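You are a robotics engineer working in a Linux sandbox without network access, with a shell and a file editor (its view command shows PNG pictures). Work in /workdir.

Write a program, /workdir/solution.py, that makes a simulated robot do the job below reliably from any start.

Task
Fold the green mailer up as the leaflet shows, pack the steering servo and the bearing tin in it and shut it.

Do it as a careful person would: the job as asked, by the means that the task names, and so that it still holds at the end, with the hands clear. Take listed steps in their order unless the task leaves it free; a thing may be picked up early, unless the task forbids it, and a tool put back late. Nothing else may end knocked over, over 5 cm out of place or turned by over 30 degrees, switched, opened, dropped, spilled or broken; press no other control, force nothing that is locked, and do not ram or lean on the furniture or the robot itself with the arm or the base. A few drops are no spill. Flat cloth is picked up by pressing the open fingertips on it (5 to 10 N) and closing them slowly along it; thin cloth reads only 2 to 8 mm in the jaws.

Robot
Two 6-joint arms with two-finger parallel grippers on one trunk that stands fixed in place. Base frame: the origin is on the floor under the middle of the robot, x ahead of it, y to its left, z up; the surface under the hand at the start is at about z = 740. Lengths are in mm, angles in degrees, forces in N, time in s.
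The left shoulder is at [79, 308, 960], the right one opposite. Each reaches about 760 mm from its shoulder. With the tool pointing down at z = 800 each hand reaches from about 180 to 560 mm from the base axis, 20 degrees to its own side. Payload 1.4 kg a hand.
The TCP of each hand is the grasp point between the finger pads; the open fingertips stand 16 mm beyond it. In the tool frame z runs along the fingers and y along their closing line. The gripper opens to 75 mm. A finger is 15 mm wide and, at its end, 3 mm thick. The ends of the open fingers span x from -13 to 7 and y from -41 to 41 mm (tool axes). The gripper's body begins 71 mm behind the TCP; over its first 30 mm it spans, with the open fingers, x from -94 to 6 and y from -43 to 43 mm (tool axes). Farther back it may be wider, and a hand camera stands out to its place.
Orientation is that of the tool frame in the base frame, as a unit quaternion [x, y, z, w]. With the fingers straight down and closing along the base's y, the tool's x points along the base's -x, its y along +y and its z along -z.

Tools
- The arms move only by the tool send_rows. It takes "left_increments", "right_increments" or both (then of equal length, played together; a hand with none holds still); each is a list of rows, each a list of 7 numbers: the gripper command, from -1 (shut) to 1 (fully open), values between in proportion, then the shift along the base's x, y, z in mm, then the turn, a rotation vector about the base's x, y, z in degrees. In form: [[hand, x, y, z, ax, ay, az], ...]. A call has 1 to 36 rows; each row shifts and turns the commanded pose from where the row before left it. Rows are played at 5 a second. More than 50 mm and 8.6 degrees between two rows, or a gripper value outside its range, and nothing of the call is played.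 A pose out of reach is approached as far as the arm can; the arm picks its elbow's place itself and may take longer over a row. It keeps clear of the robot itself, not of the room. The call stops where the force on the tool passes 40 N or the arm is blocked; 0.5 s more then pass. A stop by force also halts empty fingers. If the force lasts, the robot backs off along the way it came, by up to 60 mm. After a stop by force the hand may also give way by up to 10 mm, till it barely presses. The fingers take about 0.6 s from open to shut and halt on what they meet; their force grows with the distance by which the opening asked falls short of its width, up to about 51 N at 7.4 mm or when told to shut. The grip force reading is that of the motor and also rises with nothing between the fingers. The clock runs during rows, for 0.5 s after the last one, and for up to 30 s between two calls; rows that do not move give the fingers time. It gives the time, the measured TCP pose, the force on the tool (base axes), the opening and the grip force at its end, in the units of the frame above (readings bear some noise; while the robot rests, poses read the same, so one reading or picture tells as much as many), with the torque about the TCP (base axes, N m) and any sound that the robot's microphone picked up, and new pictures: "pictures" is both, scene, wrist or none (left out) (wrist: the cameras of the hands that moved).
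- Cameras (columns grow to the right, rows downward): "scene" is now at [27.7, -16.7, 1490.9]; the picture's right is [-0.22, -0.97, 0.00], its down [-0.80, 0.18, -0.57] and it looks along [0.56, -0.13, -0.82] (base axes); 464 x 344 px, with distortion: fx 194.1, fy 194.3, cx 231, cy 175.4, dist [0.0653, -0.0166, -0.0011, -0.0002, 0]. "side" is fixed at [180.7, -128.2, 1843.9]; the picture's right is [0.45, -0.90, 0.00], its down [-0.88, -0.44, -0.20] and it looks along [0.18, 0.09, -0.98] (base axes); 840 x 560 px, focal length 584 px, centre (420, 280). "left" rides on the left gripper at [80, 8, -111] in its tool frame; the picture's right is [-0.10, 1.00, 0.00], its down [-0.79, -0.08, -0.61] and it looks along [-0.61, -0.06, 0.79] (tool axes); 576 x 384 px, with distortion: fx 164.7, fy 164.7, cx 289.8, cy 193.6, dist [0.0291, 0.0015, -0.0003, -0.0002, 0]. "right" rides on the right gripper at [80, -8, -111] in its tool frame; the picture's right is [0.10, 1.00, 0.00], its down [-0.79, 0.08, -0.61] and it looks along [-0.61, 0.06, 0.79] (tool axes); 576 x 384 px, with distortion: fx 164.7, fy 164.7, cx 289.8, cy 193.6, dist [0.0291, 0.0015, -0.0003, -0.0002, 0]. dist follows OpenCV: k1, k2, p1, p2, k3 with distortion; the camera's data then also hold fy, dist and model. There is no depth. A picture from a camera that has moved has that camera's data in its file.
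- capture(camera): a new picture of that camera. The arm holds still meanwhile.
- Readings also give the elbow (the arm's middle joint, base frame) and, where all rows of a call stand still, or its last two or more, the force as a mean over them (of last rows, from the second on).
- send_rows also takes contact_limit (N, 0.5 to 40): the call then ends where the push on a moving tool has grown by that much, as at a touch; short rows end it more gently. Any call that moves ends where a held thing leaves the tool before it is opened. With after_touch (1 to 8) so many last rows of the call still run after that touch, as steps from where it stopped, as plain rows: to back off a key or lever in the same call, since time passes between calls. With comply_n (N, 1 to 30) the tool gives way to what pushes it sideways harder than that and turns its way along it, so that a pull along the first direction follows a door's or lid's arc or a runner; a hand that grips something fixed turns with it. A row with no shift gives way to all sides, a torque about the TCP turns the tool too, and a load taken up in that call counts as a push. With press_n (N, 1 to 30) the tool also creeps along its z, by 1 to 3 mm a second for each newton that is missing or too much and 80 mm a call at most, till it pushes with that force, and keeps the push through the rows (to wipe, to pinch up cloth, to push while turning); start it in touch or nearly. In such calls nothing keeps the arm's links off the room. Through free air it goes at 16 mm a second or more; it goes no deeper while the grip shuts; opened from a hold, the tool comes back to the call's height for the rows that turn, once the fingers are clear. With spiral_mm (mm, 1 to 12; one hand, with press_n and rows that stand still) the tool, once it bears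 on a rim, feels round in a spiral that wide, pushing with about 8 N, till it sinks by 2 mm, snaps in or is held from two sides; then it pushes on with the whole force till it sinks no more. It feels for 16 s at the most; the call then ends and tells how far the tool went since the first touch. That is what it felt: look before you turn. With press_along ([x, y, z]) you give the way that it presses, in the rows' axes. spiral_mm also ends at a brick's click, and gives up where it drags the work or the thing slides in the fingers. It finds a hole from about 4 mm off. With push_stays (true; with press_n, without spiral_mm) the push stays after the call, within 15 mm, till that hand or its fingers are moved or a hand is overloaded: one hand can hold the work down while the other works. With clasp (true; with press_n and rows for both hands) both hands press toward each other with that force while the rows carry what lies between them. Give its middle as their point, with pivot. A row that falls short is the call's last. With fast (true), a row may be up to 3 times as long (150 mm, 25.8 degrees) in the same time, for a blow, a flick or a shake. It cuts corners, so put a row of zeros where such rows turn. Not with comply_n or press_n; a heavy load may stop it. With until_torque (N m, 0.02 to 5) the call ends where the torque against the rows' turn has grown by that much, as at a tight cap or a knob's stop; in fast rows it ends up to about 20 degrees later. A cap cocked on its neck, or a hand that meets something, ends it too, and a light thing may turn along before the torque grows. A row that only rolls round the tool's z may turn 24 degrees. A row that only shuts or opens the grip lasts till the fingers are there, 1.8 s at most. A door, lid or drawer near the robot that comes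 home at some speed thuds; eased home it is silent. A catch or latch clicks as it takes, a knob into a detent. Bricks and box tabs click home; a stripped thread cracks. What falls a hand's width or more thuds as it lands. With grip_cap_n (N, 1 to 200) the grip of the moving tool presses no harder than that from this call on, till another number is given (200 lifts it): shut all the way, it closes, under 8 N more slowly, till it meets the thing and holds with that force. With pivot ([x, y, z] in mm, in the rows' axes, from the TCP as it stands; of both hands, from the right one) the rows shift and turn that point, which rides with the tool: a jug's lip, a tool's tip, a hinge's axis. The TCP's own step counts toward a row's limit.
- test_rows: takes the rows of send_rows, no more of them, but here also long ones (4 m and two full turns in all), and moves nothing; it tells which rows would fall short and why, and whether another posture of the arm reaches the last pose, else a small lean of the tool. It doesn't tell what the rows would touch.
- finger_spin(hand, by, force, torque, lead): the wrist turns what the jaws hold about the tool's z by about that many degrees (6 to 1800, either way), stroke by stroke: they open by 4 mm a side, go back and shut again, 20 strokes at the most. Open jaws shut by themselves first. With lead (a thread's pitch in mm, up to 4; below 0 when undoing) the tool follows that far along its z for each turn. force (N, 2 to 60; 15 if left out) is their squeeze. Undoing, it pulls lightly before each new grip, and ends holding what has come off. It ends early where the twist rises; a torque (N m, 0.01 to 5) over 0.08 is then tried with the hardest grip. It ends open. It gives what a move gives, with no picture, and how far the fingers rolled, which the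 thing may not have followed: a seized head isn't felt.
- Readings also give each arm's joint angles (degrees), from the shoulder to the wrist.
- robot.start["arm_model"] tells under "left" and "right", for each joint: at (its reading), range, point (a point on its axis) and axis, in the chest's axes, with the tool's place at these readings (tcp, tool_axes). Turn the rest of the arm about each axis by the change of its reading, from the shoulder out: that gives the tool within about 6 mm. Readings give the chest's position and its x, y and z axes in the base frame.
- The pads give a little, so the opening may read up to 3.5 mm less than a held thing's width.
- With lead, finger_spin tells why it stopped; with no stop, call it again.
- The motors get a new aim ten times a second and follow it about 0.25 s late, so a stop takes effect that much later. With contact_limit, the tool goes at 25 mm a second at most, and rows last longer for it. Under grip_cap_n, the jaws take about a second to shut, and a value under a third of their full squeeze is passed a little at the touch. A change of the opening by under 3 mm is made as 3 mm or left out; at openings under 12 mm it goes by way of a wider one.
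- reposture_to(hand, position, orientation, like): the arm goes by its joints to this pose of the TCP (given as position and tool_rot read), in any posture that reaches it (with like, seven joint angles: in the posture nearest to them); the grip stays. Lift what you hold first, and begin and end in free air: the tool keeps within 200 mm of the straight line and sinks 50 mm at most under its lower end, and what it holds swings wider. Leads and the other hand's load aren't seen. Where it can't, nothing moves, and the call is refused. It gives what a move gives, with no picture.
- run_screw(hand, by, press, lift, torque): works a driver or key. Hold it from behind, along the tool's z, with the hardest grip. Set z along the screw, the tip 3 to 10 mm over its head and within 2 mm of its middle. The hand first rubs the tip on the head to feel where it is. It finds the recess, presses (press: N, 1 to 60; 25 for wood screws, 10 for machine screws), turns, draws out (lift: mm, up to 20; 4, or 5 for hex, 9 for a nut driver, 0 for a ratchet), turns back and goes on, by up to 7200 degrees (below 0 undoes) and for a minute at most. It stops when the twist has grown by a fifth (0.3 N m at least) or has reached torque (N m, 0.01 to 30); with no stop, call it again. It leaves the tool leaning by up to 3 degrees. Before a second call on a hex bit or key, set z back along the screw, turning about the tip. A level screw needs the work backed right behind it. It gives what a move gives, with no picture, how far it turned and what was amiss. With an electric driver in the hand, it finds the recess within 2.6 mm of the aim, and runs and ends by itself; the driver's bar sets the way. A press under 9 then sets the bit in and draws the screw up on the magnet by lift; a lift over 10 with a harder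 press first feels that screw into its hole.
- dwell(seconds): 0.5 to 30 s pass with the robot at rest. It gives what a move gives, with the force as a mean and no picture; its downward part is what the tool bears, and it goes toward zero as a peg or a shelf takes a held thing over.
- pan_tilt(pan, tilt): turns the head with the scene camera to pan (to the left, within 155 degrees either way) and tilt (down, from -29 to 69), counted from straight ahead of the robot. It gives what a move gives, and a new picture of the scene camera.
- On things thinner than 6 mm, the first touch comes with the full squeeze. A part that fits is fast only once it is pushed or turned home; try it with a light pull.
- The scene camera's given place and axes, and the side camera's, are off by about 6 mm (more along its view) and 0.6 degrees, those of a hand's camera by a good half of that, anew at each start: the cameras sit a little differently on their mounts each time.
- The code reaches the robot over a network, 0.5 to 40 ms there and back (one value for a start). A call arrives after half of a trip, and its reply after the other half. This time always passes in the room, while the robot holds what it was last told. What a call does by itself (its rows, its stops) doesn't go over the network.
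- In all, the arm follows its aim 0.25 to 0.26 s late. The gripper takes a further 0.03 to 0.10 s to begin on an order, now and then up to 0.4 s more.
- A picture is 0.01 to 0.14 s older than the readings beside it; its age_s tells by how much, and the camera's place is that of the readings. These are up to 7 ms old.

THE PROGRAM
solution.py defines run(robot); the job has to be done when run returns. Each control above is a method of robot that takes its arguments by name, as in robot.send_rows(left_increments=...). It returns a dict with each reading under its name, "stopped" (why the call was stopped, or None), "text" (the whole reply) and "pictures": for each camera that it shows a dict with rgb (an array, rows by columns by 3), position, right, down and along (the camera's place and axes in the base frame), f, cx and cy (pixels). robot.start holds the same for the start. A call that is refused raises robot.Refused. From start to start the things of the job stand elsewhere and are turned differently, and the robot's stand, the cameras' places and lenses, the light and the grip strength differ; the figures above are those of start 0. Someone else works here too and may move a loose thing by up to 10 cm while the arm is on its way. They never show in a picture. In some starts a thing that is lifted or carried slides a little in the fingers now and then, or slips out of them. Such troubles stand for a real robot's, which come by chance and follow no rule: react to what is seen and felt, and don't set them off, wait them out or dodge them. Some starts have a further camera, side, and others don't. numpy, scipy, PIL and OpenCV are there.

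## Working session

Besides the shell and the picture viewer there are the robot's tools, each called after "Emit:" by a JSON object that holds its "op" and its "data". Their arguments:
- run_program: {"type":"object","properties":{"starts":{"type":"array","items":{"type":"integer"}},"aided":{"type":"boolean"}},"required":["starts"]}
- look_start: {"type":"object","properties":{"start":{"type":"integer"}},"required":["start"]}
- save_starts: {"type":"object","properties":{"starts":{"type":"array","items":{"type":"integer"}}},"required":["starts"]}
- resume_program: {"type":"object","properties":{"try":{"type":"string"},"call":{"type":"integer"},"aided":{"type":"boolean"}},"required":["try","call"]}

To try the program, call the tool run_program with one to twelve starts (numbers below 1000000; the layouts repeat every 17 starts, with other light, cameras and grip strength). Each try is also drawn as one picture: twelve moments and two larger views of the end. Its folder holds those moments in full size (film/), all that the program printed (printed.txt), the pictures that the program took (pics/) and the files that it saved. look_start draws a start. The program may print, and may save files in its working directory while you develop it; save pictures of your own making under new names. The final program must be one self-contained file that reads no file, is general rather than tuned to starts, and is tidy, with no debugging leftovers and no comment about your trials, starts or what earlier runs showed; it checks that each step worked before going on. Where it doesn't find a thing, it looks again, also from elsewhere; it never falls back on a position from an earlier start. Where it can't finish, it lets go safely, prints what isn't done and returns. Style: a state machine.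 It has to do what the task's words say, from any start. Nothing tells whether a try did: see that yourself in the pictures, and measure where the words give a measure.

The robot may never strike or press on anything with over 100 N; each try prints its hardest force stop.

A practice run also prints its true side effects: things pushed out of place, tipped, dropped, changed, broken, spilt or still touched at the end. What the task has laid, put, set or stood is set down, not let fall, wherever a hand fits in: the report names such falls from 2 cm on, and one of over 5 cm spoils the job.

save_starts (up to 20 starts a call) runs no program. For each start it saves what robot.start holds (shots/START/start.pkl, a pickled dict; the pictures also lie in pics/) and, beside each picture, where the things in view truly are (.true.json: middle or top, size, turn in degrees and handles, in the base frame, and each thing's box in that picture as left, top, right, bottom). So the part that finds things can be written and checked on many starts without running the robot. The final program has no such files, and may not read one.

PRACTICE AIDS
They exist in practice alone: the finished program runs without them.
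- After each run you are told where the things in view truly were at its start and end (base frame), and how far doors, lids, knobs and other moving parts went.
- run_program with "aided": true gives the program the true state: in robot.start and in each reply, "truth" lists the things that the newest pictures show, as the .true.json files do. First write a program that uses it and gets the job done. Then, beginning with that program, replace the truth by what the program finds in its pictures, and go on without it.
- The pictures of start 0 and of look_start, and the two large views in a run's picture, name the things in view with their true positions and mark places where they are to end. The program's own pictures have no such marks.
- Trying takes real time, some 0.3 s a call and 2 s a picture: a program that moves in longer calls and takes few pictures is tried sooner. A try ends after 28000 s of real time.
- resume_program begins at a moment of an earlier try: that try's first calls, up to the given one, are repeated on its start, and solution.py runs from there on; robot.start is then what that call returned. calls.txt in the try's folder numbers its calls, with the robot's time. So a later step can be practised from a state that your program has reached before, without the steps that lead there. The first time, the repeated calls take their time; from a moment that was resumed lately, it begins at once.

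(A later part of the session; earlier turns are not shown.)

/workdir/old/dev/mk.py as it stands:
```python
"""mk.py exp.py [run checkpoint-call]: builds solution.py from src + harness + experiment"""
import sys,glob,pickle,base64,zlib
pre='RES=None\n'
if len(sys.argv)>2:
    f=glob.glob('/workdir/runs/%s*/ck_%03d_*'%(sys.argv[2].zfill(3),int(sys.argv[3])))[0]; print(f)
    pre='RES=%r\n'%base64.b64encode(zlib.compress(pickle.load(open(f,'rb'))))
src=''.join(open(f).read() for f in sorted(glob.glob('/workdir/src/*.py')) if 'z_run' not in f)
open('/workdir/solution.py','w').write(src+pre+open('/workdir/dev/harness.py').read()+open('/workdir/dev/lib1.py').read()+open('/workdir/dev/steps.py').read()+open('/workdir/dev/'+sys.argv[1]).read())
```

```bash
cd /workdir && cat src/i_lid*
```

```text
# ------------------------------------------------------------------ steps: the lid

LID_BACK = -30  # how far the lid is bent back for it to stay upright
TUCK_FOLD = 122  # how far the tuck flap is bent while the lid comes down
LID_GIVE = 8  # how far the lid leans forward under a push on the flap; any less, and the box tips over backward
WRIST_SPRING = 0.13  # N for each mm that the tips of leaning fingers are off their aim


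def cradle(mailer, flap, x, y, tool, gap):
    """A waypoint with one finger on the outer face of a flap of the lid and the other gap behind the lid."""
    normal, lid = mailer.normal(flap), mailer.normal("lid")
    across = toward(tool[:, 1], -lid)
    pad = mailer.point(flap, x, y) - normal * pad_reach(tool, across, normal)
    opening = min(60, ((pad - mailer.point("lid", 0, 113)) @ lid + gap + 6 * abs(tool[:, 0] @ lid)) / -(across @ lid))
    return Way(pad + across * opening / 2, tool, opening, rows=1)


class Closing(Folding):
    """The wings, the tuck flap and the lid."""

    def hold_front(self, hand):
        """Holds the box down by its front wall."""
        self.grip_front(hand, -53 * hand.side, 20, self.lean(hand, 27, 0, 90), opening=25)
        self.go(hand, Way(push=-5 * EZ), Way(rows=1))

    def fold_wing(self, hand):
        """Pinches a wing against the lid."""
        m, holder, out = self.mailer, self.other(hand), self.outward(hand)
        wing, tool = "wing" + hand.mark, self.lean(hand, 58, 0, 90)

        def way(angle, effort=1):
            folded = m.copy(**{wing: angle})
            force = effort * np.interp(angle, [0, 15, 30, 110, 130], [0, 4, 2, 3, 0]) * folded.normal(wing)
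            gap = np.interp(angle, [0, 85, 110, 130], [45, 20, 10, 0])
            return cradle(folded, wing, -115 * hand.side, 174, tool, gap)._replace(push=force)

        if self.packed:
            self.hold_front(holder)
        else:
            self.press(holder, m.to_world([0, -8, CARD]), self.lean(holder, 30, 10, 90), 15)
        start = min(m.angles[wing], 60) if m.angles[wing] > 20 else 0
        first = way(start - 14, 0)
        self.approach(hand, first.tip + 70 * out + vec(-40, 0, 20), tool, first.opening)
        self.go(hand, Way(first.tip + 50 * out), Way(first.tip, rows=4), Way(rows=1))
        for stretch in ((start - 8, start + 40, 13), (start + 46, 106, 11), (111, 161, 10)):
            self.go(hand, *map(way, np.linspace(*stretch)), Way(rows=2))
        self.rig.wait(18)
        m.angles[wing] = 91
        self.go(hand, *[way(a, 0) for a in range(147, 74, -12)], Way(way(75).tip + 70 * out + 10 * EZ))
        if self.packed:
            self.release_front(holder)
        else:
            self.go(holder, Way(push=RELAXED, rows=3), Way(m.to_world([0, -33, 80])))

    def beside_lid(self, hand, angle, inward=53):
        """Tool axes for reaching in from the side to the lid's end, rolled by that angle with the lid."""
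        return turn(self.mailer.axes[:, 0], angle) @ self.lean(hand, inward, 0, 90)

    def crack_tuck(self):
        """Takes the tuck flap by its faces and twists it forward."""
        m, hand, holder = self.mailer, self.right, self.left

        def way(angle, effort=1):
            bent = m.copy(lid=m.angles["lid"] + effort * np.interp(angle, [0, 15, 40, 80], [0, 2, -2, -8]), tuck=angle)
            tool = self.beside_lid(hand, bent.angles["back"] - 90 + bent.angles["lid"] + angle)
            push = np.interp(angle, [0, 15, 80], [0, 1.5, 3]) * m.axes[:, 1] - np.interp(angle, [0, 8], [0, 3]) * EZ
            return Way(bent.point("tuck", 48, 250, CARD / 2), tool, push=effort * push, rows=1)

        self.hold_front(holder)
        first = way(m.angles["tuck"], 0)
        self.approach(hand, first.tip + 80 * self.outward(hand) + vec(-40, 0, 35), first.tool, 40)
        self.go(hand, Way(first.tip - 40 * first.tool[:, 2]), Way(first.tip, rows=4),
                Way(opening=0, rows=2), Way(rows=3))
        if not 1 < hand.width < 9:
            raise Trouble("the tuck flap isn't in the jaws")
        twisting = map(way, np.arange(m.angles["tuck"] + 4, 79, 4))
        self.go(hand, *[step for step in twisting if hand.reaches([step])], Way(rows=2))
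        self.rig.wait(6)
        last, m.angles["tuck"] = way(42, 0), 38
        self.go(hand, *[way(a, 0) for a in (64, 57, 49)], last,
                Way(opening=25, rows=2), Way(last.tip - 55 * last.tool[:, 2]))
        self.release_front(holder)

    def open_lid(self):
        """Pushes a lid that has sprung half open back by the tuck flap's edge, so that it can be shut anew."""
        m, hand, holder = self.mailer, self.right, self.left
        start, tool = m.angles["lid"], self.lean(hand, 40, 0, 90)

        def way(lid, force, gap=0):
            edge = m.copy(lid=lid).point("tuck", 0, 270.5, CARD / 2)
            return Way(edge + 24 * tool[:, 2] - (6 + gap) * m.axes[:, 1], tool, push=force * m.axes[:, 1], rows=1)

        self.press(holder, m.to_world([-87 * holder.side, -42, 62]), self.lean(holder, 45, 0, 0), 10)
        first = way(start, 0, 18)
        self.approach(hand, first.tip - 70 * tool[:, 2], tool, 0)
        self.go(hand, Way(first.tip, rows=4), way(start, 0)._replace(rows=3))
        self.go(hand, *[way(a, 2) for a in np.linspace(start - 2, LID_BACK, 24)], Way(rows=2))
        self.rig.wait(12)
        m.angles["lid"] = 0
        self.go(hand, *[way(a, 0) for a in np.linspace(LID_BACK + 4, 16, 10)],
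                Way(way(16, 0, 12).tip - 70 * tool[:, 2]))
        self.lift_off(holder, 40)

    def shut(self):
        """One hand bends the tuck flap in, the other takes it over and lowers the lid, the first presses it home."""
        self.fork_tuck(self.right)
        self.pinch_tuck(self.left)
        self.lower_lid(self.left)
        self.press_lid(self.right, self.left)

    def bearing_down(self, force):
        """A push on the tuck flap."""
        return force * unit(0.15 * self.mailer.axes[:, 1] - EZ)

    def fork_tuck(self, hand):
        """Bends the tuck flap down with one finger on its face and the other before its edge."""
        m, lag = self.mailer, 59  # the fingers stand at that angle to the flap
        lid, start, x = m.angles["lid"], m.angles["tuck"], -44 * hand.side
        firmness = np.interp(start, [45, 70], [1, 0.5])  # a flap that has been folded right in once is soft

        def way(angle, lower, force, slack):
            bent = m.copy(lid=lid + lower, tuck=angle)
            tool = self.beside_lid(hand, m.angles["back"] - 90 + lid + lower + angle - lag)
            flap = bent.placements()["tuck"][0]
            opening = 23 * np.sin(np.radians(lag)) + 3 * np.cos(np.radians(lag)) + slack
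            pad = bent.point("tuck", x, 247.5) - flap[:, 2] * 6 * abs(tool[:, 0] @ flap[:, 2])
            tip = pad + toward(tool[:, 1], flap[:, 1]) * opening / 2
            return Way(tip, tool, opening, self.bearing_down(force), rows=1)

        def bending(angle, extra):
            force = firmness * np.interp(angle - start, [0, 10, 30, 45], [1, 2.7, 4.1, 4.6])
            return way(angle, np.interp(angle - start, [0, 8, 20], [2, 6, LID_GIVE]), max(force + extra, 0.3), 1.5)

        def touched(angles):
            return m.copy(lid=angles[0], tuck=angles[1]).point("tuck", x, 247.5)

        def felt(angle):
            """The angles of the lid and the flap, going by where the fingers are."""
            aimed = [lid + LID_GIVE, angle]
            spot = touched(aimed) + hand.miss()
            return least_squares(lambda angles: touched(angles) - spot, aimed).x

        first = way(start, 0, 0, 9)
        up = toward(unit(np.cross(m.axes[:, 0], first.tool[:, 1])), EZ)
        self.approach(hand, first.tip + 35 * up + 90 * self.outward(hand), first.tool, first.opening)
        self.confirm(hand)
        self.go(hand, *[hand.eased(first.tip + gap * up, first.tool)._replace(rows=4) for gap in (35, 8)], Way(rows=1))
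        self.rig.settle([hand], 2.5)
        extra = 0
        for angles in [*np.array_split(np.linspace(start, 96, 15), 5), [96], [96]]:
            self.go(hand, *[bending(angle, extra) for angle in angles], Way(rows=2))
            state = felt(angles[-1])
            extra = np.clip(extra + 0.05 * (lid + LID_GIVE + angles[-1] - state.sum()), -1.5, 2.7)
            if state[1] > 91:
                break
        m.angles["lid"], m.angles["tuck"] = state
        if not 84 < m.angles["tuck"] < 122:
            raise Trouble("the tuck flap hasn't followed the fingers")

    def on_tuck(self, hand, lid, tuck, gap, push):
        """A waypoint with one finger on the tuck flap and the other gap behind the lid."""
        bent, tool = self.mailer.copy(lid=lid, tuck=tuck), self.beside_lid(hand, 0.87 * lid - 22, 48)
        return cradle(bent, "tuck", -29 * hand.side, 253, tool, gap)._replace(push=push)

    def pinch_tuck(self, hand):
        """Takes the bent flap over from the other hand, and folds it on till it and the lid are between the fingers."""
        m, helper, out = self.mailer, self.other(hand), self.outward(hand)
        lid, start = m.angles["lid"], m.angles["tuck"]

        def way(angle, force):
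            gap = np.interp(angle, [100, 112, TUCK_FOLD], [16, 10, 0])
            return self.on_tuck(hand, lid, angle, gap, self.bearing_down(force))

        first = way(start, 0)
        up = toward(unit(np.cross(m.axes[:, 0], first.tool[:, 1])), EZ)
        self.approach(hand, first.tip + 78 * out + 45 * up, first.tool, first.opening)
        self.go(hand, Way(first.tip + 35 * up), Way(first.tip + 16 * up, rows=3), Way(rows=1))
        self.rig.settle([hand], 2.5)
        force = np.clip(0.88 * (WRIST_SPRING * helper.miss()[2] - helper.push[2]), 1, 5)  # what the flap pushes back
        self.go(hand, Way(first.tip, rows=4), Way(push=self.bearing_down(force / 2), rows=2), Way(rows=1))
        (tip, tool), normal = helper.aimed(), m.normal("tuck")
        self.rig.move({hand: [Way(push=self.bearing_down(force), rows=3)],
                       helper: [Way(push=RELAXED, rows=3), Way(tip - 24 * normal, rows=3),
                                Way(tip - 45 * normal - 110 * out, turn(m.axes[:, 0], -30) @ tool)]})
        for angles in np.array_split(np.linspace(min(start + 3, TUCK_FOLD), TUCK_FOLD, 9), 3):
            force = np.clip(force + WRIST_SPRING * (hand.miss()[2] + 1), 0.5, 6)
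            self.go(hand, *[way(angle, force) for angle in angles], Way(rows=2))
        if hand.width > hand.opening + 7 or hand.miss()[2] < -18:
            raise Trouble("the tuck flap isn't pinched by its face")
        m.angles["tuck"] = TUCK_FOLD

    def lower_lid(self, hand):
        """Carries the pinched flap and lid down till the flap is in the box."""
        m, most = self.mailer, np.clip(1 - hand.push[2], 2, 5.3)  # much more than the flap bears would sink the fingers

        def way(lid):
            cracking = np.interp(lid, [3, 15, 25], [0, 1, 0]) * m.copy(lid=lid).normal("lid")
            down = min(np.interp(lid, [18, 35, 55], [5.3, 3, 2]), most)
            return self.on_tuck(hand, lid, TUCK_FOLD, 0, cracking - down * EZ)

        for angles in (np.linspace(m.angles["lid"] + 3, 30, 8), np.linspace(34, 54, 6), np.linspace(57, 68, 4)):
            self.go(hand, *map(way, angles), Way(rows=2))
            m.angles["lid"] = angles[-1]
            if norm(hand.miss()) > 24:
                raise Trouble("the lid doesn't come down freely")
        for _ in range(3):
            if hand.miss()[2] > -0.5:
                self.go(hand, Way(push=hand.push - load(1.5 * EZ), rows=2), Way(rows=2))

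    def press_lid(self, hand, carrier=None):
        """Presses the lid down flat; a hand that carries it lets go once it is held."""
        m, tool, start = self.mailer, self.lean(hand, 50, 0, 90), self.mailer.angles["lid"]

        def way(angle, effort):
            return self.behind("lid", angle, "lid", -41 * hand.side, 180, tool, effort)

        first = way(start - 8, 0)
        self.go(hand, Way(first.tip + 60 * self.outward(hand) + 50 * EZ, tool, 0), Way(first.tip, rows=4),
                way(start - 4, 1), way(start, 2), Way(rows=1))
        if not -16 < hand.miss()[2] < 10:
            raise Trouble("the lid isn't felt where it should be")
        if carrier:
            (tip, axes), out = carrier.aimed(), self.outward(carrier)
            self.go(carrier, Way(opening=carrier.opening + 12, push=RELAXED, rows=3),
                    Way(tip + 45 * out - 10 * axes[:, 2], opening=carrier.opening + 16, rows=5),
                    Way(tip + 110 * out - 10 * axes[:, 2] + 20 * EZ, turn(m.axes[:, 0], -15) @ axes))
        self.go(hand, *[way(a, 2) for a in np.linspace(start + 2, 90, 8)], Way(push=-10 * EZ), Way(rows=2))
        self.rig.wait(15)
        m.angles.update(lid=90, tuck=90)
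        self.lift_off(hand, 60)
```

```bash
cd /workdir && cat src/e_rig.py src/f_bench.py
```

```text
# ------------------------------------------------------------------ moving

class Trouble(Exception):
    """A step went wrong; the hands have to get clear and the scene be looked at anew."""


def load(force, lever=(0, 0, 0)):
    """Force and moment about TIP of a force that the hand exerts at lever from TIP."""
    return np.concatenate([force, np.cross(lever, force)])


class Way(NamedTuple):
    """A waypoint of TIP. What is left out stays as it was; push is the force, or load, that the hand is to exert."""
    tip: object = None
    tool: object = None
    opening: object = None
    push: object = None
    rows: object = None


class Hand(Arm):
    """An arm with what it was last told. Commands lead the aim by the joints' friction and by the push."""

    def __init__(self, hand, start):
        super().__init__(hand, start)
        self.side, self.mark = (1, "L") if hand == "left" else (-1, "R")
        self.usual_lead = np.zeros(6)
        self.opening = start[hand + "_gripper_width"]
        self.read(start)
        self.halt(start)
        self.drop_aim()

    def halt(self, reply):
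        """Takes the pose that is read for the one commanded, as the robot does after a stop."""
        self.sent = self.read_pose(reply)

    def drop_aim(self):
        """Gives up the way that was planned, and aims at where the hand is."""
        self.heading, self.lead, self.push = np.zeros(6), np.zeros(6), np.zeros(6)
        self.aim = self.motors.copy()

    def read(self, reply):
        tip, tool = self.read_pose(reply)
        self.motors = self.unchain(tip[None], tool[None])[0][0]
        self.width = reply[self.hand + "_gripper_width"]
        self.strain = norm(reply[self.hand + "_wrist_force"])

    @property
    def angles(self):
        """The joints' angles beyond the motors' play and flex."""
        return self.motors - BACKLASH * self.heading - FLEX * self.torques(self.motors[None], self.push[None])[0]

    def now(self):
        return [part[0] for part in self.pose(self.angles[None])]

    def aimed(self):
        return [part[0] for part in self.pose(self.aim[None])]

    def miss(self):
        """How far the fingertips are from their aim."""
        return self.now()[0] - self.aimed()[0]

    def reaches(self, ways, room=2):
        return self.solve([w.tip for w in ways], [w.tool for w in ways])[1].min() > room

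    def eased(self, tip, tool, opening=None):
        """A waypoint in free air, moved off the stand and the wall, and turned as far as the arm needs to reach it."""
        camera, wrist = tip + tool @ CAMERA, tip + tool @ WRIST
        tip = tip + max(0, STAND + 55 - camera[0]) * (camera[2] < STAND_TOP + 75) * EX
        tip = tip - max(0, max(self.side * camera[1], self.side * wrist[1]) + 40 - SIDE) * self.side * EY
        reach = (tip - self.points[0]) * vec(1, 1, 0)
        to_easiest = to_rotvec(frame(unit(reach) * norm(reach / 620) ** 2 - EZ, -reach) @ tool.T)
        tools = [turn(np.cross(reach, EZ), angle) @ tool for angle in range(0, 25, 4)]
        tools += [from_rotvec(share * to_easiest) @ tool for share in np.linspace(0.1, 1, 10)]
        room = self.solve([tip] * len(tools), tools)[1]
        return Way(tip, tools[np.minimum(room, 7).argmax()], opening)

    def trace(self, ways, pace, swing):
        """Joint angles, opening and push for each row of a way through these waypoints.

        Where a joint would come to its end, the fingers lean a little away from the shoulder."""
        (tip, tool), opening, push, steps = self.aimed(), self.opening, self.push, []
        for way in ways:
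            shift = np.zeros(3) if way.tip is None else way.tip - tip
            twist = np.zeros(3) if way.tool is None else to_rotvec(way.tool @ tool.T)
            widen = 0 if way.opening is None else way.opening - opening
            press = np.zeros(6) if way.push is None else np.pad(way.push, (0, 6 - len(way.push))) - push
            needed = max(norm(shift) / pace, norm(twist) / swing, abs(widen) / 25, norm(press[:3]) / 5)
            rows = way.rows or int(needed) + 1
            for share in np.arange(1, rows + 1) / rows:
                steps.append((tip + share * shift, from_rotvec(share * twist) @ tool,
                              opening + share * widen, push + share * press))
            tip, tool, opening, push = steps[-1]
        tips, tools, openings, pushes = map(np.array, zip(*steps))
        q, room = self.solve(tips, tools)
        for _ in range(6):
            tight = room < 1
            if tight.any():
                tools[tight] = [turn(np.cross(tip - self.points[0], EZ), 2) for tip in tips[tight]] @ tools[tight]
                q[tight], room[tight] = self.solve(tips[tight], tools[tight])
        if room.min() < 0:
            raise Trouble(f"the {self.hand} hand can't reach {tips[room.argmin()].round()}")
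        travel = np.diff([self.aim, *q], axis=0)
        splits = abs(travel).max(1).astype(int) // JOINT_PACE + 1
        q = self.aim + np.repeat(travel / splits[:, None], splits, 0).cumsum(0)
        return q, np.repeat(openings, splits), np.repeat(pushes, splits, 0)

    def command(self, q, openings, pushes):
        """The poses to command for the joints to go along q."""
        leads = []
        for target in q:
            travel = target - self.aim
            self.heading = np.clip(self.heading + travel / 0.2, -1, 1)
            self.lead = self.usual_lead + (self.lead - self.usual_lead) * np.exp(-abs(travel) / 3)
            self.aim = target
            leads.append(self.lead + (DEADBAND + BACKLASH) * self.heading)
        commanded = q + leads + (SOFTNESS + FLEX) * self.torques(q, pushes)
        commanded = np.clip(commanded, self.limits[:, 0] + 0.7, self.limits[:, 1] - 0.7)
        self.opening, self.push = openings[-1], pushes[-1]
        return list(zip(*self.chain(commanded)[:2], openings))

    def rows(self, poses):
        """Rows for send_rows that lead through these commanded poses."""
        rows = []
        for tip, tool, opening in poses:
            shift = tip - self.sent[0] - (tool - self.sent[1]) @ TIP
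            rows.append([np.clip(opening / 37.5 - 1, -1, 1), *shift, *to_rotvec(tool @ self.sent[1].T)])
            self.sent = tip, tool
        return rows

    def take_back(self, rows):
        """Undoes the last rows that were made for it, since the robot hasn't played them."""
        for row in rows[::-1]:
            tip, tool = self.sent
            before = from_rotvec(-row[4:]) @ tool
            self.sent = tip - row[1:4] + (before - tool) @ TIP, before

    def mend(self):
        """Changes the leads so that each joint makes up what it lacks of its aim."""
        lack = self.aim - self.angles
        lacking = abs(lack) > JITTER
        self.usual_lead += 0.15 * lack * (abs(self.heading) > 0.9)
        self.lead += lack * np.where(np.sign(lack) * self.heading > 0.9, 1, 0.7) * lacking
        self.heading = np.where(lacking, np.sign(lack), self.heading)


class Rig:
    """Both hands, the cameras and the microphone."""

    def __init__(self, robot):
        self.robot = robot
        self.hands = [Hand(name, robot.start) for name in HANDS]
        self.balances = {camera: View(picture).white_balance() for camera, picture in robot.start["pictures"].items()}
        self.scene_camera, self.heard = None, ""

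    def take(self, reply):
        """Notes a reply's readings and sounds. A stop is trouble."""
        self.heard += str(reply.get("heard", ""))
        for hand in self.hands:
            hand.read(reply)
        if reply["stopped"]:
            for hand in self.hands:
                hand.halt(reply)
            self.abandon(reply["stopped"])

    def abandon(self, reason):
        for hand in self.hands:
            hand.drop_aim()
        raise Trouble(reason)

    def move(self, paths, pace=30, swing=7, **options):
        """Takes each hand of paths through its waypoints, at so many millimetres and degrees a row."""
        traces = {hand: hand.trace(ways, pace, swing) for hand, ways in paths.items()}
        count = max(len(q) for q, _, _ in traces.values())
        self.play({hand: hand.command(*[np.concatenate([part, part[[-1] * (count - len(part))]]) for part in trace])
                   for hand, trace in traces.items()}, **options)

    def play(self, plans, **options):
        """Sends commanded poses, and goes on after a call that has ended early for a harmless reason.

        Card that gives way in the jaws ends a call as a lost load does, and so does a row that falls a little short."""
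        rows = np.array([hand.rows(poses) for hand, poses in plans.items()])
        splits = np.maximum(norm(rows[..., 1:4], axis=2) / 49, norm(rows[..., 4:], axis=2) / 8.4).max(0).astype(int) + 1
        rows[..., 1:] /= splits[:, None]
        rows, sources = np.repeat(rows, splits, 1), np.repeat(np.arange(len(splits)), splits)
        for first in range(0, len(sources), 36):
            parts = {hand.hand + "_increments": part[first:first + 36].tolist() for hand, part in zip(plans, rows)}
            reply = self.robot.send_rows(**parts, **options)
            if "left the tool" in (reply["stopped"] or ""):
                row = re.search(r"row (\d+)", reply["stopped"])
                played = sources[min(first + int(row[1]) - 1, len(sources) - 1)] if row else -1
                self.hold_again(reply, plans)
                return self.play({hand: poses[played:] for hand, poses in plans.items()}, **options)
            self.take(reply)
            if any("out of reach" in key for key in reply):
                played = sources[first + self.fall_short(reply, dict(zip(plans, rows[:, first:])))] + 1
                if played < len(splits):
                    self.play({hand: poses[played:] for hand, poses in plans.items()}, **options)
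                return

    def hold_again(self, reply, moving):
        """After a harmless stop, has a hand that is at rest take up its push again."""
        resting = {hand: [(*hand.sent, hand.opening)] * 2 for hand in self.hands if hand not in moving}
        self.take({**reply, "stopped": None})
        for hand in self.hands:
            hand.halt(reply)
        if resting:
            self.play(resting)

    def fall_short(self, reply, rows):
        """Notes how far each hand's rows were played, when one fell short. Gives that row's index."""
        notes = {hand: note for hand in rows for key, note in reply.items() if f"{hand.hand} hand out of reach" in key}
        figures = {hand: re.search(r"row (\d+):.* ([\d.]+) mm.* ([\d.]+) deg", note) for hand, note in notes.items()}
        last = min(int(found[1]) for found in figures.values()) - 1
        lacks = {hand: float(found[2]) + 3 * float(found[3]) for hand, found in figures.items()}
        for hand, own in rows.items():
            length = norm(own[last, 1:4]) + 3 * norm(own[last, 4:])
            hand.take_back([own[last] * min(lacks.get(hand, 0) / max(length, 0.1), 1), *own[last + 1:]])
        if max(lacks.values()) > 18:
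            self.abandon(notes[max(lacks, key=lacks.get)])
        return last

    def agree(self):
        """Tells the robot outright the poses that the hands are taken to be commanded to."""
        for hand in self.hands:
            tip, tool = hand.sent
            with suppress(self.robot.Refused):
                self.take(self.robot.reposture_to(hand=hand.hand, position=(tip - tool @ TIP).tolist(),
                                                  orientation=Rotation.from_matrix(tool).as_quat().tolist(),
                                                  like=np.insert(hand.motors, 2, 0).tolist()))

    def settle(self, hands, within=1.5):
        """Brings hands that are in free air right onto their aims."""
        self.move({hand: [Way(rows=1)] for hand in hands})
        for _ in range(4):
            misses = {hand: norm(hand.miss()) for hand in hands}
            off = [hand for hand in hands if misses[hand] > within]
            if max(misses.values()) > 15:
                raise Trouble("something is in the way")
            if not off:
                return
            for hand in off:
                hand.mend()
            self.move({hand: [Way(rows=2)] for hand in off})

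    def wait(self, seconds):
        self.take(self.robot.dwell(seconds=seconds))

    def capture(self, camera):
        return View(self.robot.capture(camera=camera)["pictures"][camera], self.balances[camera])

    def look(self, hand):
        """A view of a hand's camera, placed by the calibrated arm."""
        view = self.capture(hand.hand)
        view.position, view.axes = [part[0] for part in hand.camera(hand.angles[None])]
        return view

    def survey(self):
        """A view of the scene camera, placed as calibrated once it is."""
        view = self.capture("scene")
        if self.scene_camera:
            view.position, view.axes, decoys = self.scene_camera
            view.ignore(decoys)
        return view

    def aim_head(self, pan, tilt):
        self.scene_camera = None
        self.take(self.robot.pan_tilt(pan=pan, tilt=tilt))


def calibrate(hands, sightings, mailer):
    """Fits the arms' errors and the blank's place to sightings: hand, joint angles, view and covariance.

    Each sighting's camera was fitted to the blank as it lies in mailer. Gives the blank and the typical miss."""
    size = len(ERRORS_EXPECTED)
    slack = np.diag(vec(0.5, 0.5, 0.5, 0.1, 0.1, 0.1) ** 2)
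    groups = []
    for hand in hands:
        own = [s for s in sightings if s[0] is hand]
        if own:
            groups.append((hand, np.array([s[1] for s in own]), mailer.to_own([s[2].position for s in own]),
                           mailer.axes.T @ np.array([s[2].axes for s in own]),
                           np.array([np.linalg.inv(np.linalg.cholesky(s[3] + slack)) for s in own])))

    def moved(x):
        return Mailer(mailer.origin + x[-4:-1] * vec(10, 10, 1), mailer.yaw + 1.5 * x[-1])

    def misses(x):
        blank, parts = moved(x), []
        for i, (hand, q, positions, axes, whiten) in enumerate(groups):
            hand.errors = ERRORS_EXPECTED + ERRORS_SPREAD * x[i * size:(i + 1) * size]
            position, rot = hand.camera(q)
            twist = to_rotvec(blank.axes @ axes @ rot.transpose(0, 2, 1))
            miss = np.hstack([blank.to_world(positions) - position, twist])
            parts.append((whiten @ miss[..., None]).ravel())
        return np.concatenate(parts + [x])

    x = least_squares(misses, np.zeros(len(groups) * size + 4), method="lm", xtol=1e-4).x
    return moved(x), np.sqrt(np.mean(misses(x)[:-len(x)] ** 2))


def agreeing(hands, sightings, mailer):
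    """The sightings without those, three at most, that spoil the fit of the rest."""
    for _ in range(3):
        options = [sightings] + [sightings[:i] + sightings[i + 1:] for i in range(len(sightings))]
        misses = [calibrate(hands, option, mailer)[1] for option in options]
        if min(misses) > 0.8 * misses[0]:
            break
        sightings = options[np.argmin(misses)]
    return sightings


# ------------------------------------------------------------------ what all steps share

RELAXED = np.zeros(3)
FULL_GRIP = 200
LEAFLET_SLOPE = 0.2  # it stands at the back of the table and leans away
DETOURS = [vec(x, 0, z) for x, z in ((0, 0), (0, 35), (-35, 0), (-35, 35), (0, 70),
                                     (-70, 0), (-70, 50), (0, 110), (35, 35))]


def stand_off(tool, normal):
    """How far the shut fingertips reach from TIP along a normal."""
    return 6 * abs(tool[:, 0] @ normal) + 3 * abs(tool[:, 1] @ normal)


def pad_reach(tool, across, normal):
    """How far one open finger, whose back looks across, reaches from the end of its pad along a normal."""
    return 6 * abs(tool[:, 0] @ normal) + max(0, -3 * across @ normal)


def toward(axis, way):
    """The axis or its opposite, whichever points along the way."""
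    return axis if axis @ way > 0 else -axis


class Bench:
    """The rig, what is known of the table and the things on it, and the moves that all steps are made of."""

    def __init__(self, robot):
        self.rig = Rig(robot)
        self.left, self.right = self.hands = self.rig.hands
        self.mailer, self.table, self.things = None, None, things_to_pack()
        self.locked = set()  # the hands whose side walls have clicked home
        self.last_seen = dict.fromkeys(CREASES, 0)  # the creases' angles in the latest pictures
        self.upset = False  # whether trouble may have changed any crease since
        self.alarm = None  # where a hand's camera last showed the mailer to have moved to
        self.held = None  # a hand, the thing in it and where it was taken
        self.packed = {}  # the things seen in the box, and where they lie along it

    def other(self, hand):
        return self.right if hand is self.left else self.left

    def lid_side(self):
        """The hand that the lid points to while the mailer lies sideways."""
        return self.left if self.mailer.axes[1, 1] > 0 else self.right

    def outward(self, hand):
        """The way from the box to a hand's side, while the lid is at the back."""
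        return -hand.side * self.mailer.axes[:, 0]

    def lean(self, hand, inward, ahead, bearing):
        """A posture that is square to the mailer."""
        return turn(EZ, (self.mailer.yaw + 45) % 90 - 45) @ posture(hand.side, inward, ahead, bearing)

    def go(self, hand, *ways, **options):
        self.rig.move({hand: ways}, **options)

    def clearance(self, hand, ways):
        """How near the hand comes, along these waypoints, to the card, the robot and what stands at the back."""
        try:
            middles, radii = hand.balls(*hand.trace(ways, 20, 7)[:2])
        except Trouble:
            return -np.inf
        other, (x, y, z) = self.other(hand), middles.T
        their_middles, their_radii = other.balls(other.aim[None], vec(other.opening))
        gaps = [(norm(middles[:, None] - their_middles, axis=2) - their_radii).min(1) - 15, z - TABLE + 15,
                np.hypot(np.maximum(x - STAND, 0), np.maximum(z - STAND_TOP, 0))]
        if self.mailer:
            gaps.append(cKDTree(self.mailer.cloud()).query(middles)[0])
            gaps.append(np.maximum(self.table.far + LEAFLET_SLOPE * (z - TABLE) - x, abs(y) - 260))
        return (np.min(gaps, 0) - radii).min()

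    def route(self, hand, before, first, last, after):
        """Waypoints from first to last, straight or by the least detour that keeps clear, between other waypoints."""
        best = (-np.inf, [*before, first, last, *after])
        for rank, detour in enumerate(DETOURS):
            middle = [hand.eased(way.tip + detour, way.tool, way.opening) for way in (first, last)] if rank else []
            ways = [*before, first, *middle, last, *after]
            score = min(self.clearance(hand, ways), 25) - rank
            if score > best[0]:
                best = score, ways
            if best[0] >= 24 - rank:
                break
        return best[1]

    def withdraw(self, goals):
        """Draws each hand back along its fingers, then out to its side, then to its goal."""
        paths = {}
        for hand, goal in goals.items():
            tip, tool = hand.aimed()
            clear = tip - tool[:, 2] * np.clip((TABLE + 80 - tip[2]) / max(-tool[2, 2], 0.1), 0, 130)
            clear[0] = max(clear[0], STAND + 55)
            aside = vec(min(clear[0], 400), goal.tip[1], max(clear[2], goal.tip[2] - 30))
            first, last = hand.eased(clear, tool), hand.eased(aside, tool)
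            paths[hand] = self.route(hand, [Way(push=RELAXED)], first, last, [goal, Way(rows=2)])
        self.rig.move(paths, pace=40, grip_cap_n=FULL_GRIP)

    def park(self, *hands):
        """Takes hands out of the scene camera's view of the table."""
        self.withdraw({hand: Way(vec(240, 440 * hand.side, TABLE + 210), posture(hand.side, 0, 0, 0))
                       for hand in hands})

    def stand_by(self, *hands):
        """Takes hands to where their cameras see all of the mailer, and no wall edge-on for both."""
        m, goals = self.mailer, {}
        for hand in hands:
            out = 230 + 70 * max(0, hand.side * m.axes[1, 1]) + max(0, hand.side * m.origin[1])
            ahead, lean = (80, (35, 12, 42)) if hand is self.right and m.axes[0, 1] > 0.7 else (-20, (25, 15, 0))
            spot = vec(np.clip(m.origin[0], 355, 420) + ahead, hand.side * out, TABLE + 130)
            goals[hand] = hand.eased(spot, posture(hand.side, *lean))
        self.withdraw(goals)

    def observe(self, *hands):
        """Finds the mailer's place and creases anew. Gives the scene camera's view."""
        self.stand_by(*hands)
        m, views = self.mailer, [self.rig.survey()] + [self.rig.look(hand) for hand in hands]
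        fixed = [name + hand.mark for hand in self.locked for name in LOCKED] + ["front", "back"] * bool(self.locked)
        changed = {name: angle for name, angle in self.last_seen.items() if abs(angle - m.angles[name]) > 3}
        doubtful = [name for name in CREASES if name not in fixed and (self.upset or name in changed)]
        as_before = m.copy(**{name: changed[name] for name in doubtful if name in changed})
        found = recognise([m, as_before] if changed else [m], views, doubtful, fixed)
        if share_seen(found, views) < 0.93 and found.angles["front"] > 45 and not self.locked:
            rocked = [Mailer(m.origin, m.yaw, {**m.angles, "back": back}, not m.tipped) for back in (15, 30)]
            found = recognise(rocked, views, ["back"], fixed)
        if share_seen(found, views) < 0.93:
            raise Trouble("the mailer doesn't look as expected")
        self.mailer, self.last_seen, self.upset = found, dict(found.angles), False
        return views[0]

    def confirm(self, hand):
        """Checks with a hand's camera that the mailer still lies where it was seen.

        The same finding again, after all cameras have had a new look, is this camera's own error."""
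        views = [self.rig.look(hand)]
        found = search_place(self.mailer, views)
        better = agreement(found, views) > 1.07 * agreement(self.mailer, views) + 500
        if better and found.gap(self.mailer) > 10 and not (self.alarm and found.gap(self.alarm) < 10):
            self.alarm = found
            raise Trouble("the mailer has moved")

    def approach(self, hand, tip, tool, opening):
        """Turns the hand where it stands, then brings it in."""
        first, last = hand.eased(hand.aimed()[0], tool, opening), hand.eased(tip, tool)
        self.go(hand, *self.route(hand, [], first, last, [Way(rows=2)]), pace=40)

    def descend(self, hand, tip, tool, run_up):
        """Comes down from above and along the fingers to a place just short of a touch."""
        self.go(hand, Way(tip - run_up * tool[:, 2], tool), Way(tip, rows=4), Way(rows=1))
        self.rig.settle([hand])

    def press(self, hand, spot, tool, force, check=True):
        """Holds the card down at a spot with shut fingers."""
        self.approach(hand, spot + 85 * EZ, tool, 0)
        if check:
            self.confirm(hand)
        self.go(hand, Way(spot + 8 * EZ, tool, rows=5), Way(rows=1))
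        self.rig.settle([hand], 2.5)
        self.go(hand, Way(spot, rows=2), Way(push=-force * EZ), Way(rows=1))

    def lift_off(self, hand, height):
        """Ends a press and draws the hand back along its fingers."""
        tip, tool = hand.aimed()
        back = [tip + 5 * EZ + tool[:, 2] * rise / tool[2, 2] for rise in (3, height - 5)]
        self.go(hand, Way(push=RELAXED, rows=4), Way(back[0], rows=2), hand.eased(back[1], tool))

    def grip_front(self, hand, x, depth, tool, opening=40, upright=False, cap=FULL_GRIP, check=True):
        """Takes the front wall by its faces, and sets it upright if asked. Gives the place of the grip."""
        m = self.mailer
        spot = m.point("front", x, depth - 113, CARD / 2)
        above = spot - (depth + 14) * tool[:, 2]
        self.approach(hand, vec(*(above - 25 * tool[:, 2])[:2], TABLE + 100), tool, opening)
        if check:
            self.confirm(hand)
        self.descend(hand, above, tool, 25)
        if upright:
            m.angles["front"] = 88
        held = m.point("front", x, depth - 113, CARD / 2)
        self.go(hand, Way(spot, rows=4), Way(held, opening=0, rows=3), Way(rows=3), grip_cap_n=cap)
        self.check_front(hand)
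        return held

    def check_front(self, hand):
        if not 1 < hand.width < 9:
            raise Trouble("the front wall isn't in the jaws")

    def release_front(self, hand):
        tip, tool = hand.aimed()
        self.go(hand, Way(push=RELAXED, rows=2), Way(opening=26, rows=3), Way(tip - 40 * tool[:, 2]),
                grip_cap_n=FULL_GRIP)

    def behind(self, crease, angle, panel, x, y, tool, effort=1, gap=0):
        """A waypoint with the shut fingers on a panel's outer face, pushing a crease to that angle."""
        m = self.mailer.copy(**{crease: angle})
        spot, normal, (pivot, axis) = m.point(panel, x, y), m.normal(panel), m.crease(crease)
        tip = spot - normal * (stand_off(tool, normal) + gap)
        tip[2] = max(tip[2], TABLE + 1 + stand_off(tool, EZ))
        moment = CREASE_LENGTHS[crease.rstrip("RL")] * 1.3 * np.radians(0.45 * angle + 4)
        return Way(tip, tool, push=effort * normal * moment / (np.cross(spot - pivot, normal) @ axis), rows=1)

    def tipping(self, crease, tip, tool, follow):
        """Waypoints, by angle and force, that tip the box about a crease whose panel is held down."""
        pivot, axis = self.mailer.crease(crease)

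        def way(angle, force):
            lever = turn(-axis, angle) @ (tip - pivot)
            push = force * unit(np.cross(-axis, lever))
            return Way(pivot + lever, turn(-axis, follow * angle) @ tool, push=push, rows=1)
        return way
```

```bash
cd /workdir && cat dev/harness.py dev/mk.py; cat tmp/x.py; cat runs/144_start8007/printed.txt runs/144_start8006/printed.txt
```

```text
# ---- dev harness
import pickle,base64,zlib,traceback,sys,io,types
np.set_printoptions(precision=1,suppress=True,linewidth=170)
LOG=[]
def say(*a): LOG.append(' '.join(map(str,a)))
def fmt(v): return '('+','.join('%.0f'%x for x in v)+')'
class Tap:
    def __init__(s,robot):
        s.r=robot; s.start=robot.start; s.Refused=robot.Refused; s.n=0; s.log=[]; s.truth={}; s.gauge=None; s.obs=[]; s.eat(robot.start,'start',{})
    def eat(s,r,name,k):
        for x in r.get('truth') or []: s.truth[x['name']]=dict(x,n=s.n)
        st=[f for f in traceback.extract_stack() if f.name not in('f','eat','go','move','play','take','<listcomp>','run','dev_step','step','<module>') and 'solution' in f.filename]
        s.log.append(dict(n=s.n,name=name,at='>'.join(f.name for f in st[-3:]),r={a:b for a,b in r.items() if a not in('pictures','text','arm_model')},rows=len(k.get('left_increments') or k.get('right_increments') or [])))
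    def __getattr__(s,name):
        if name.startswith('__'): raise AttributeError(name)
        def f(**k):
            r=getattr(s.r,name)(**k); s.n+=1; s.eat(r,name,k)
            if r.get('heard'): say('    %d heard'%s.n,r['heard'])
            if r.get('stopped'): say('    %d'%s.n,s.log[-1]['at'],r['stopped'][8:80])
            return r
        return f
    def true_mailer(s):
        m=s.truth['green mailer']; o=Mailer([*m['centre'][:2],740],m['yaw'])
        for n,t in s.truth.items():
            if 'now' in t:
                w=n[13:].replace('wall top','top').replace(' wall','').replace('lid wing','wing').replace(' flap','').split()
                o.angles['_'.join(w[1:])+w[0][0].upper() if w[0] in('left','right') else w[0]]=t['now']
        return o
class _U(pickle.Unpickler):
    def find_class(s,mod,name): return globals()[name] if mod=='sol' else super().find_class(mod,name)
def ab(c): return c.replace('front_ear','fe').replace('back_ear','be').replace('outer','o').replace('inner','i').replace('wing','w').replace('top','t')
def compare(job,tag=''):
    tap=job.rig.robot; m=job.mailer; last=tap.__dict__.setdefault('last',{})
    if 'green mailer' not in tap.truth: return say('   ',tag,fmt(m.origin),'%.0f'%m.yaw,' '.join('%s=%.0f'%(ab(c),a) for c,a in m.angles.items() if abs(a)>3))
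    t=tap.true_mailer()
    if tap.gauge is None: tap.gauge=(m.origin-t.origin,wrap(m.yaw-t.yaw),t.origin); say('    gauge',tap.gauge[0],'%.1f'%tap.gauge[1])
    e=m.origin-tap.gauge[0]-tap.gauge[2]-turn(EZ,tap.gauge[1])@(t.origin-tap.gauge[2]); out=''
    for c in CREASES:
        if abs(t.angles[c]-last.get(c,0))>2.5 or abs(m.angles[c]-t.angles[c])>(15 if 'ear' in c else 5): out+=' %s=%.0f(%+.0f)'%(ab(c),t.angles[c],m.angles[c]-t.angles[c]); last[c]=t.angles[c]
    tl=tap.truth['green mailer']['tilt']
    say('   ',tag,fmt(m.origin[:2]),'%.0f'%m.yaw,'e'+fmt(e[:2]),'%.1f'%(wrap(m.yaw-t.yaw)-tap.gauge[1]),('TILT%.0f'%tl if tl>1 else '')+out)
def rep(job,tag,*hands):
    tap=job.rig.robot; m=job.mailer; out=''; last=tap.__dict__.setdefault('last',{})
    for h in hands:
        tap.capture(camera=h.hand); tip,tool=h.now()
        out+=' %s%s e%s r%s F%s w%.0f'%(h.mark,fmt(m.to_own(tip)),fmt((tip-h.aimed()[0])@m.axes),fmt(to_rotvec(tool@h.aimed()[1].T)@m.axes),fmt(h.force@m.axes),h.width)
    t=tap.true_mailer()
    for c in CREASES:
        if abs(t.angles[c]-last.get(c,0))>1.5: out+=' %s=%.0f'%(ab(c),t.angles[c]); last[c]=t.angles[c]
    say('     ',tap.n,tag,out,fmt(t.origin[:2]),'%.0f'%t.yaw,'t%.0f'%tap.truth['green mailer']['tilt'])
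STOP=lambda job: False
TRACE=()
def install():
    mod=types.ModuleType('sol'); sys.modules['sol']=mod
    for c in (Job,Rig,Hand,Mailer,Way,Thing,Table): c.__module__='sol'; setattr(mod,c.__name__,c)
    obs,spot,conf,go=Bench.observe,Thing.spot,Bench.confirm,Bench.go
    survey,look=Rig.survey,Rig.look
    def noted(f,cam):
        def g(rig,*a):
            v=f(rig,*a); v.n=rig.robot.n; rig.robot.obs.append(('view',v.n,cam or a[0].hand,v.position,v.axes)); return v
        return g
    Rig.survey,Rig.look=noted(survey,'scene'),noted(look,None)
    global recognise
    rec=recognise
    def recognise(guess,views,*a):
        TAP.obs.append(('observe',TAP.n,len(views),[(g.origin,g.yaw,dict(g.angles)) for g in guess],dict(TAP.truth),TAP.gauge,a)); return rec(guess,views,*a)
    def observe(job,*hands):
        try: return obs(job,*hands)
        finally: compare(job)
    def confirm(job,hand):
        m=job.mailer; job.rig.robot.obs.append(('confirm',job.rig.robot.n+1,(m.origin,m.yaw,dict(m.angles)))); conf(job,hand)
    def spot_(th,view,around,span,*a):
        ok=spot(th,view,around,span,*a); t=TAP.truth.get(th.name)
        TAP.obs.append(('spot',view.n,th.name,around,span,t,TAP.gauge))
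        if span!=130 or not ok: say('    spot',view.n,th.name[:5],span,'%.2f'%th.match,fmt(th.place[:2]) if ok else None,('e'+fmt((th.place-t['centre']-(TAP.gauge or [0])[0])[:2])+' %.0f'%((th.yaw-t['yaw']+90)%180-90)*(not th.round)) if ok and t else '')
        return ok
    def go_(job,hand,*w,**o):
        go(job,hand,*w,**o); f=sys._getframe(1)
        if f.f_code.co_name in TRACE: rep(job,'%s:%d'%(f.f_code.co_name,f.f_lineno-f.f_code.co_firstlineno),hand)
    Bench.observe,Bench.confirm,Thing.spot,Bench.go=observe,confirm,spot_,go_
    command,read=Hand.command,Hand.read
    def command_(h,q,*a):
        out=command(h,q,*a); c=h.unchain(out[-1][0][None],out[-1][1][None])[0][0]
        TAP.obs.append(('cmd',TAP.n+1,h.hand,h.aim.copy(),c,h.heading.copy(),h.push.copy(),sys._getframe(3).f_code.co_name,len(q))); return out
    Hand.command=command_
    def read_(h,r): read(h,r); h.force=vec(*r[h.hand+'_wrist_force'])
    Hand.read=read_
Job.__getstate__=lambda job:{k:v for k,v in job.__dict__.items() if k!='troubles'}
def dev_step(job):
    tap=job.rig.robot; name=job.state[0]; job.rig.robot=None
    pickle.dump(zlib.compress(pickle.dumps((tap.n,tap.truth,tap.gauge,job))),open('ck_%04d_%s.pkl'%(tap.n,name),'wb')) if job.table else None; job.rig.robot=tap
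    if name!='inspect': say(tap.n,name,*[getattr(a,'hand',None) or getattr(a,'name',None) or '' for a in job.state[1:]])
    job.state=job.step(*job.state)
    if name=='learn' and job.table: say('    table',job.table.near,job.table.far); compare(job)
def run(robot):
    global TAP,print
    TAP=tap=Tap(robot); install(); real=print; print=lambda *a:say('  !!',tap.n,*a)
    try:
        if RES:
            tap.n,tap.truth,tap.gauge,job=_U(io.BytesIO(zlib.decompress(base64.b64decode(RES[min(RES,key=lambda k:norm(vec(*k)-vec(robot.start['time'],*robot.start['left_position'],*robot.start['right_position'])))])))).load(); job.rig.robot=tap; job.troubles=(Trouble,tap.Refused,ValueError); tap.log[0]['n']=tap.n; globals().get('patch',id)(job)
            tap.last=dict(tap.true_mailer().angles) if tap.truth else {}
        else: job=Job(tap)
        if 'experiment' in globals(): experiment(job)
        else:
            while job.state[0] not in('done','give_up') and not STOP(job): dev_step(job)
            if job.state[0] not in('done','give_up'): job.state,keep=('finished',)+job.state,job.state; job.state=keep; job.rig.robot=None; pickle.dump(zlib.compress(pickle.dumps((tap.n,tap.truth,tap.gauge,job))),open('ck_%04d_end.pkl'%tap.n,'wb'))
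            else: job.finish()
            say(tap.n,'END',job.state[:2] if job.state[0]=='give_up' else job.state[0])
    except Exception: say(traceback.format_exc())
    finally:
        pickle.dump(tap.log,open('log.pkl','wb')); pickle.dump(tap.obs,open('obs.pkl','wb')); open('log.txt','w').write('\n'.join(LOG)+'\n'); real(LOG[-1][-300:])
"""mk.py [-r run.start:call ...] [-x 'python code' | -f file] | final : builds solution.py"""
import sys,glob,pickle,base64,re
a=sys.argv[1:]; files=sorted(glob.glob('/workdir/src/*.py'))
if a==['final']: open('/workdir/solution.py','w').write(''.join(open(f).read() for f in files)); sys.exit()
res={}; post=''
for x in a:
    m=re.fullmatch(r'(\d+)\.(\d+):(\d+)',x)
    if m:
        d='/workdir/runs/%03d_start%s'%(int(m[1]),m[2]); f=sorted(glob.glob(d+'/ck_%04d_*'%int(m[3])))[0]
        L=pickle.load(open(d+'/log.pkl','rb')); l=[l['r'] for l in L if l['n']<=int(m[3]) and 'left_position' in l['r']][-1]
        res[(l['time'],*l['left_position'],*l['right_position'])]=base64.b64encode(pickle.load(open(f,'rb')))
if '-f' in a: post+=open(a[a.index('-f')+1]).read()
if '-x' in a: post+=a[a.index('-x')+1]+'\n'
open('/workdir/solution.py','w').write(''.join(open(f).read() for f in files if 'z_run' not in f)+'RES=%r\n'%res+open('/workdir/dev/harness.py').read()+post)
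TRACE=('fork_tuck','pinch_tuck','lower_lid','press_lid')
Job.TRIES['shut']=9; Job.TRIES['open_lid']=9
_go=None
def patch(job):
    go=Bench.go
    def go2(self,hand,*w,**o):
        f=sys._getframe(1); name=f.f_code.co_name
        self.rig.move({hand:w},**o)
        if name in TRACE: rep(self,'%s:%d'%(name[:5],f.f_lineno-f.f_code.co_firstlineno),hand)
        if name=='lower_lid' and self.tries['shut',]<4: raise Trouble('SABOTAGE')
    Bench.go=go2
crack_front: stopped in row 14 (right hand): the force on the tool passed its limit at 40 N (the readings are from after the stop); the commanded pose is now the measured one
shut: the tuck flap hasn't followed the fingers
shut: the lid doesn't come down freely
shift: the mailer has moved
Gave up at the step shut. Not done: shutting the lid.
shut: the lid doesn't come down freely
shut: the lid doesn't come down freely
The mailer is folded, packed and shut.
```

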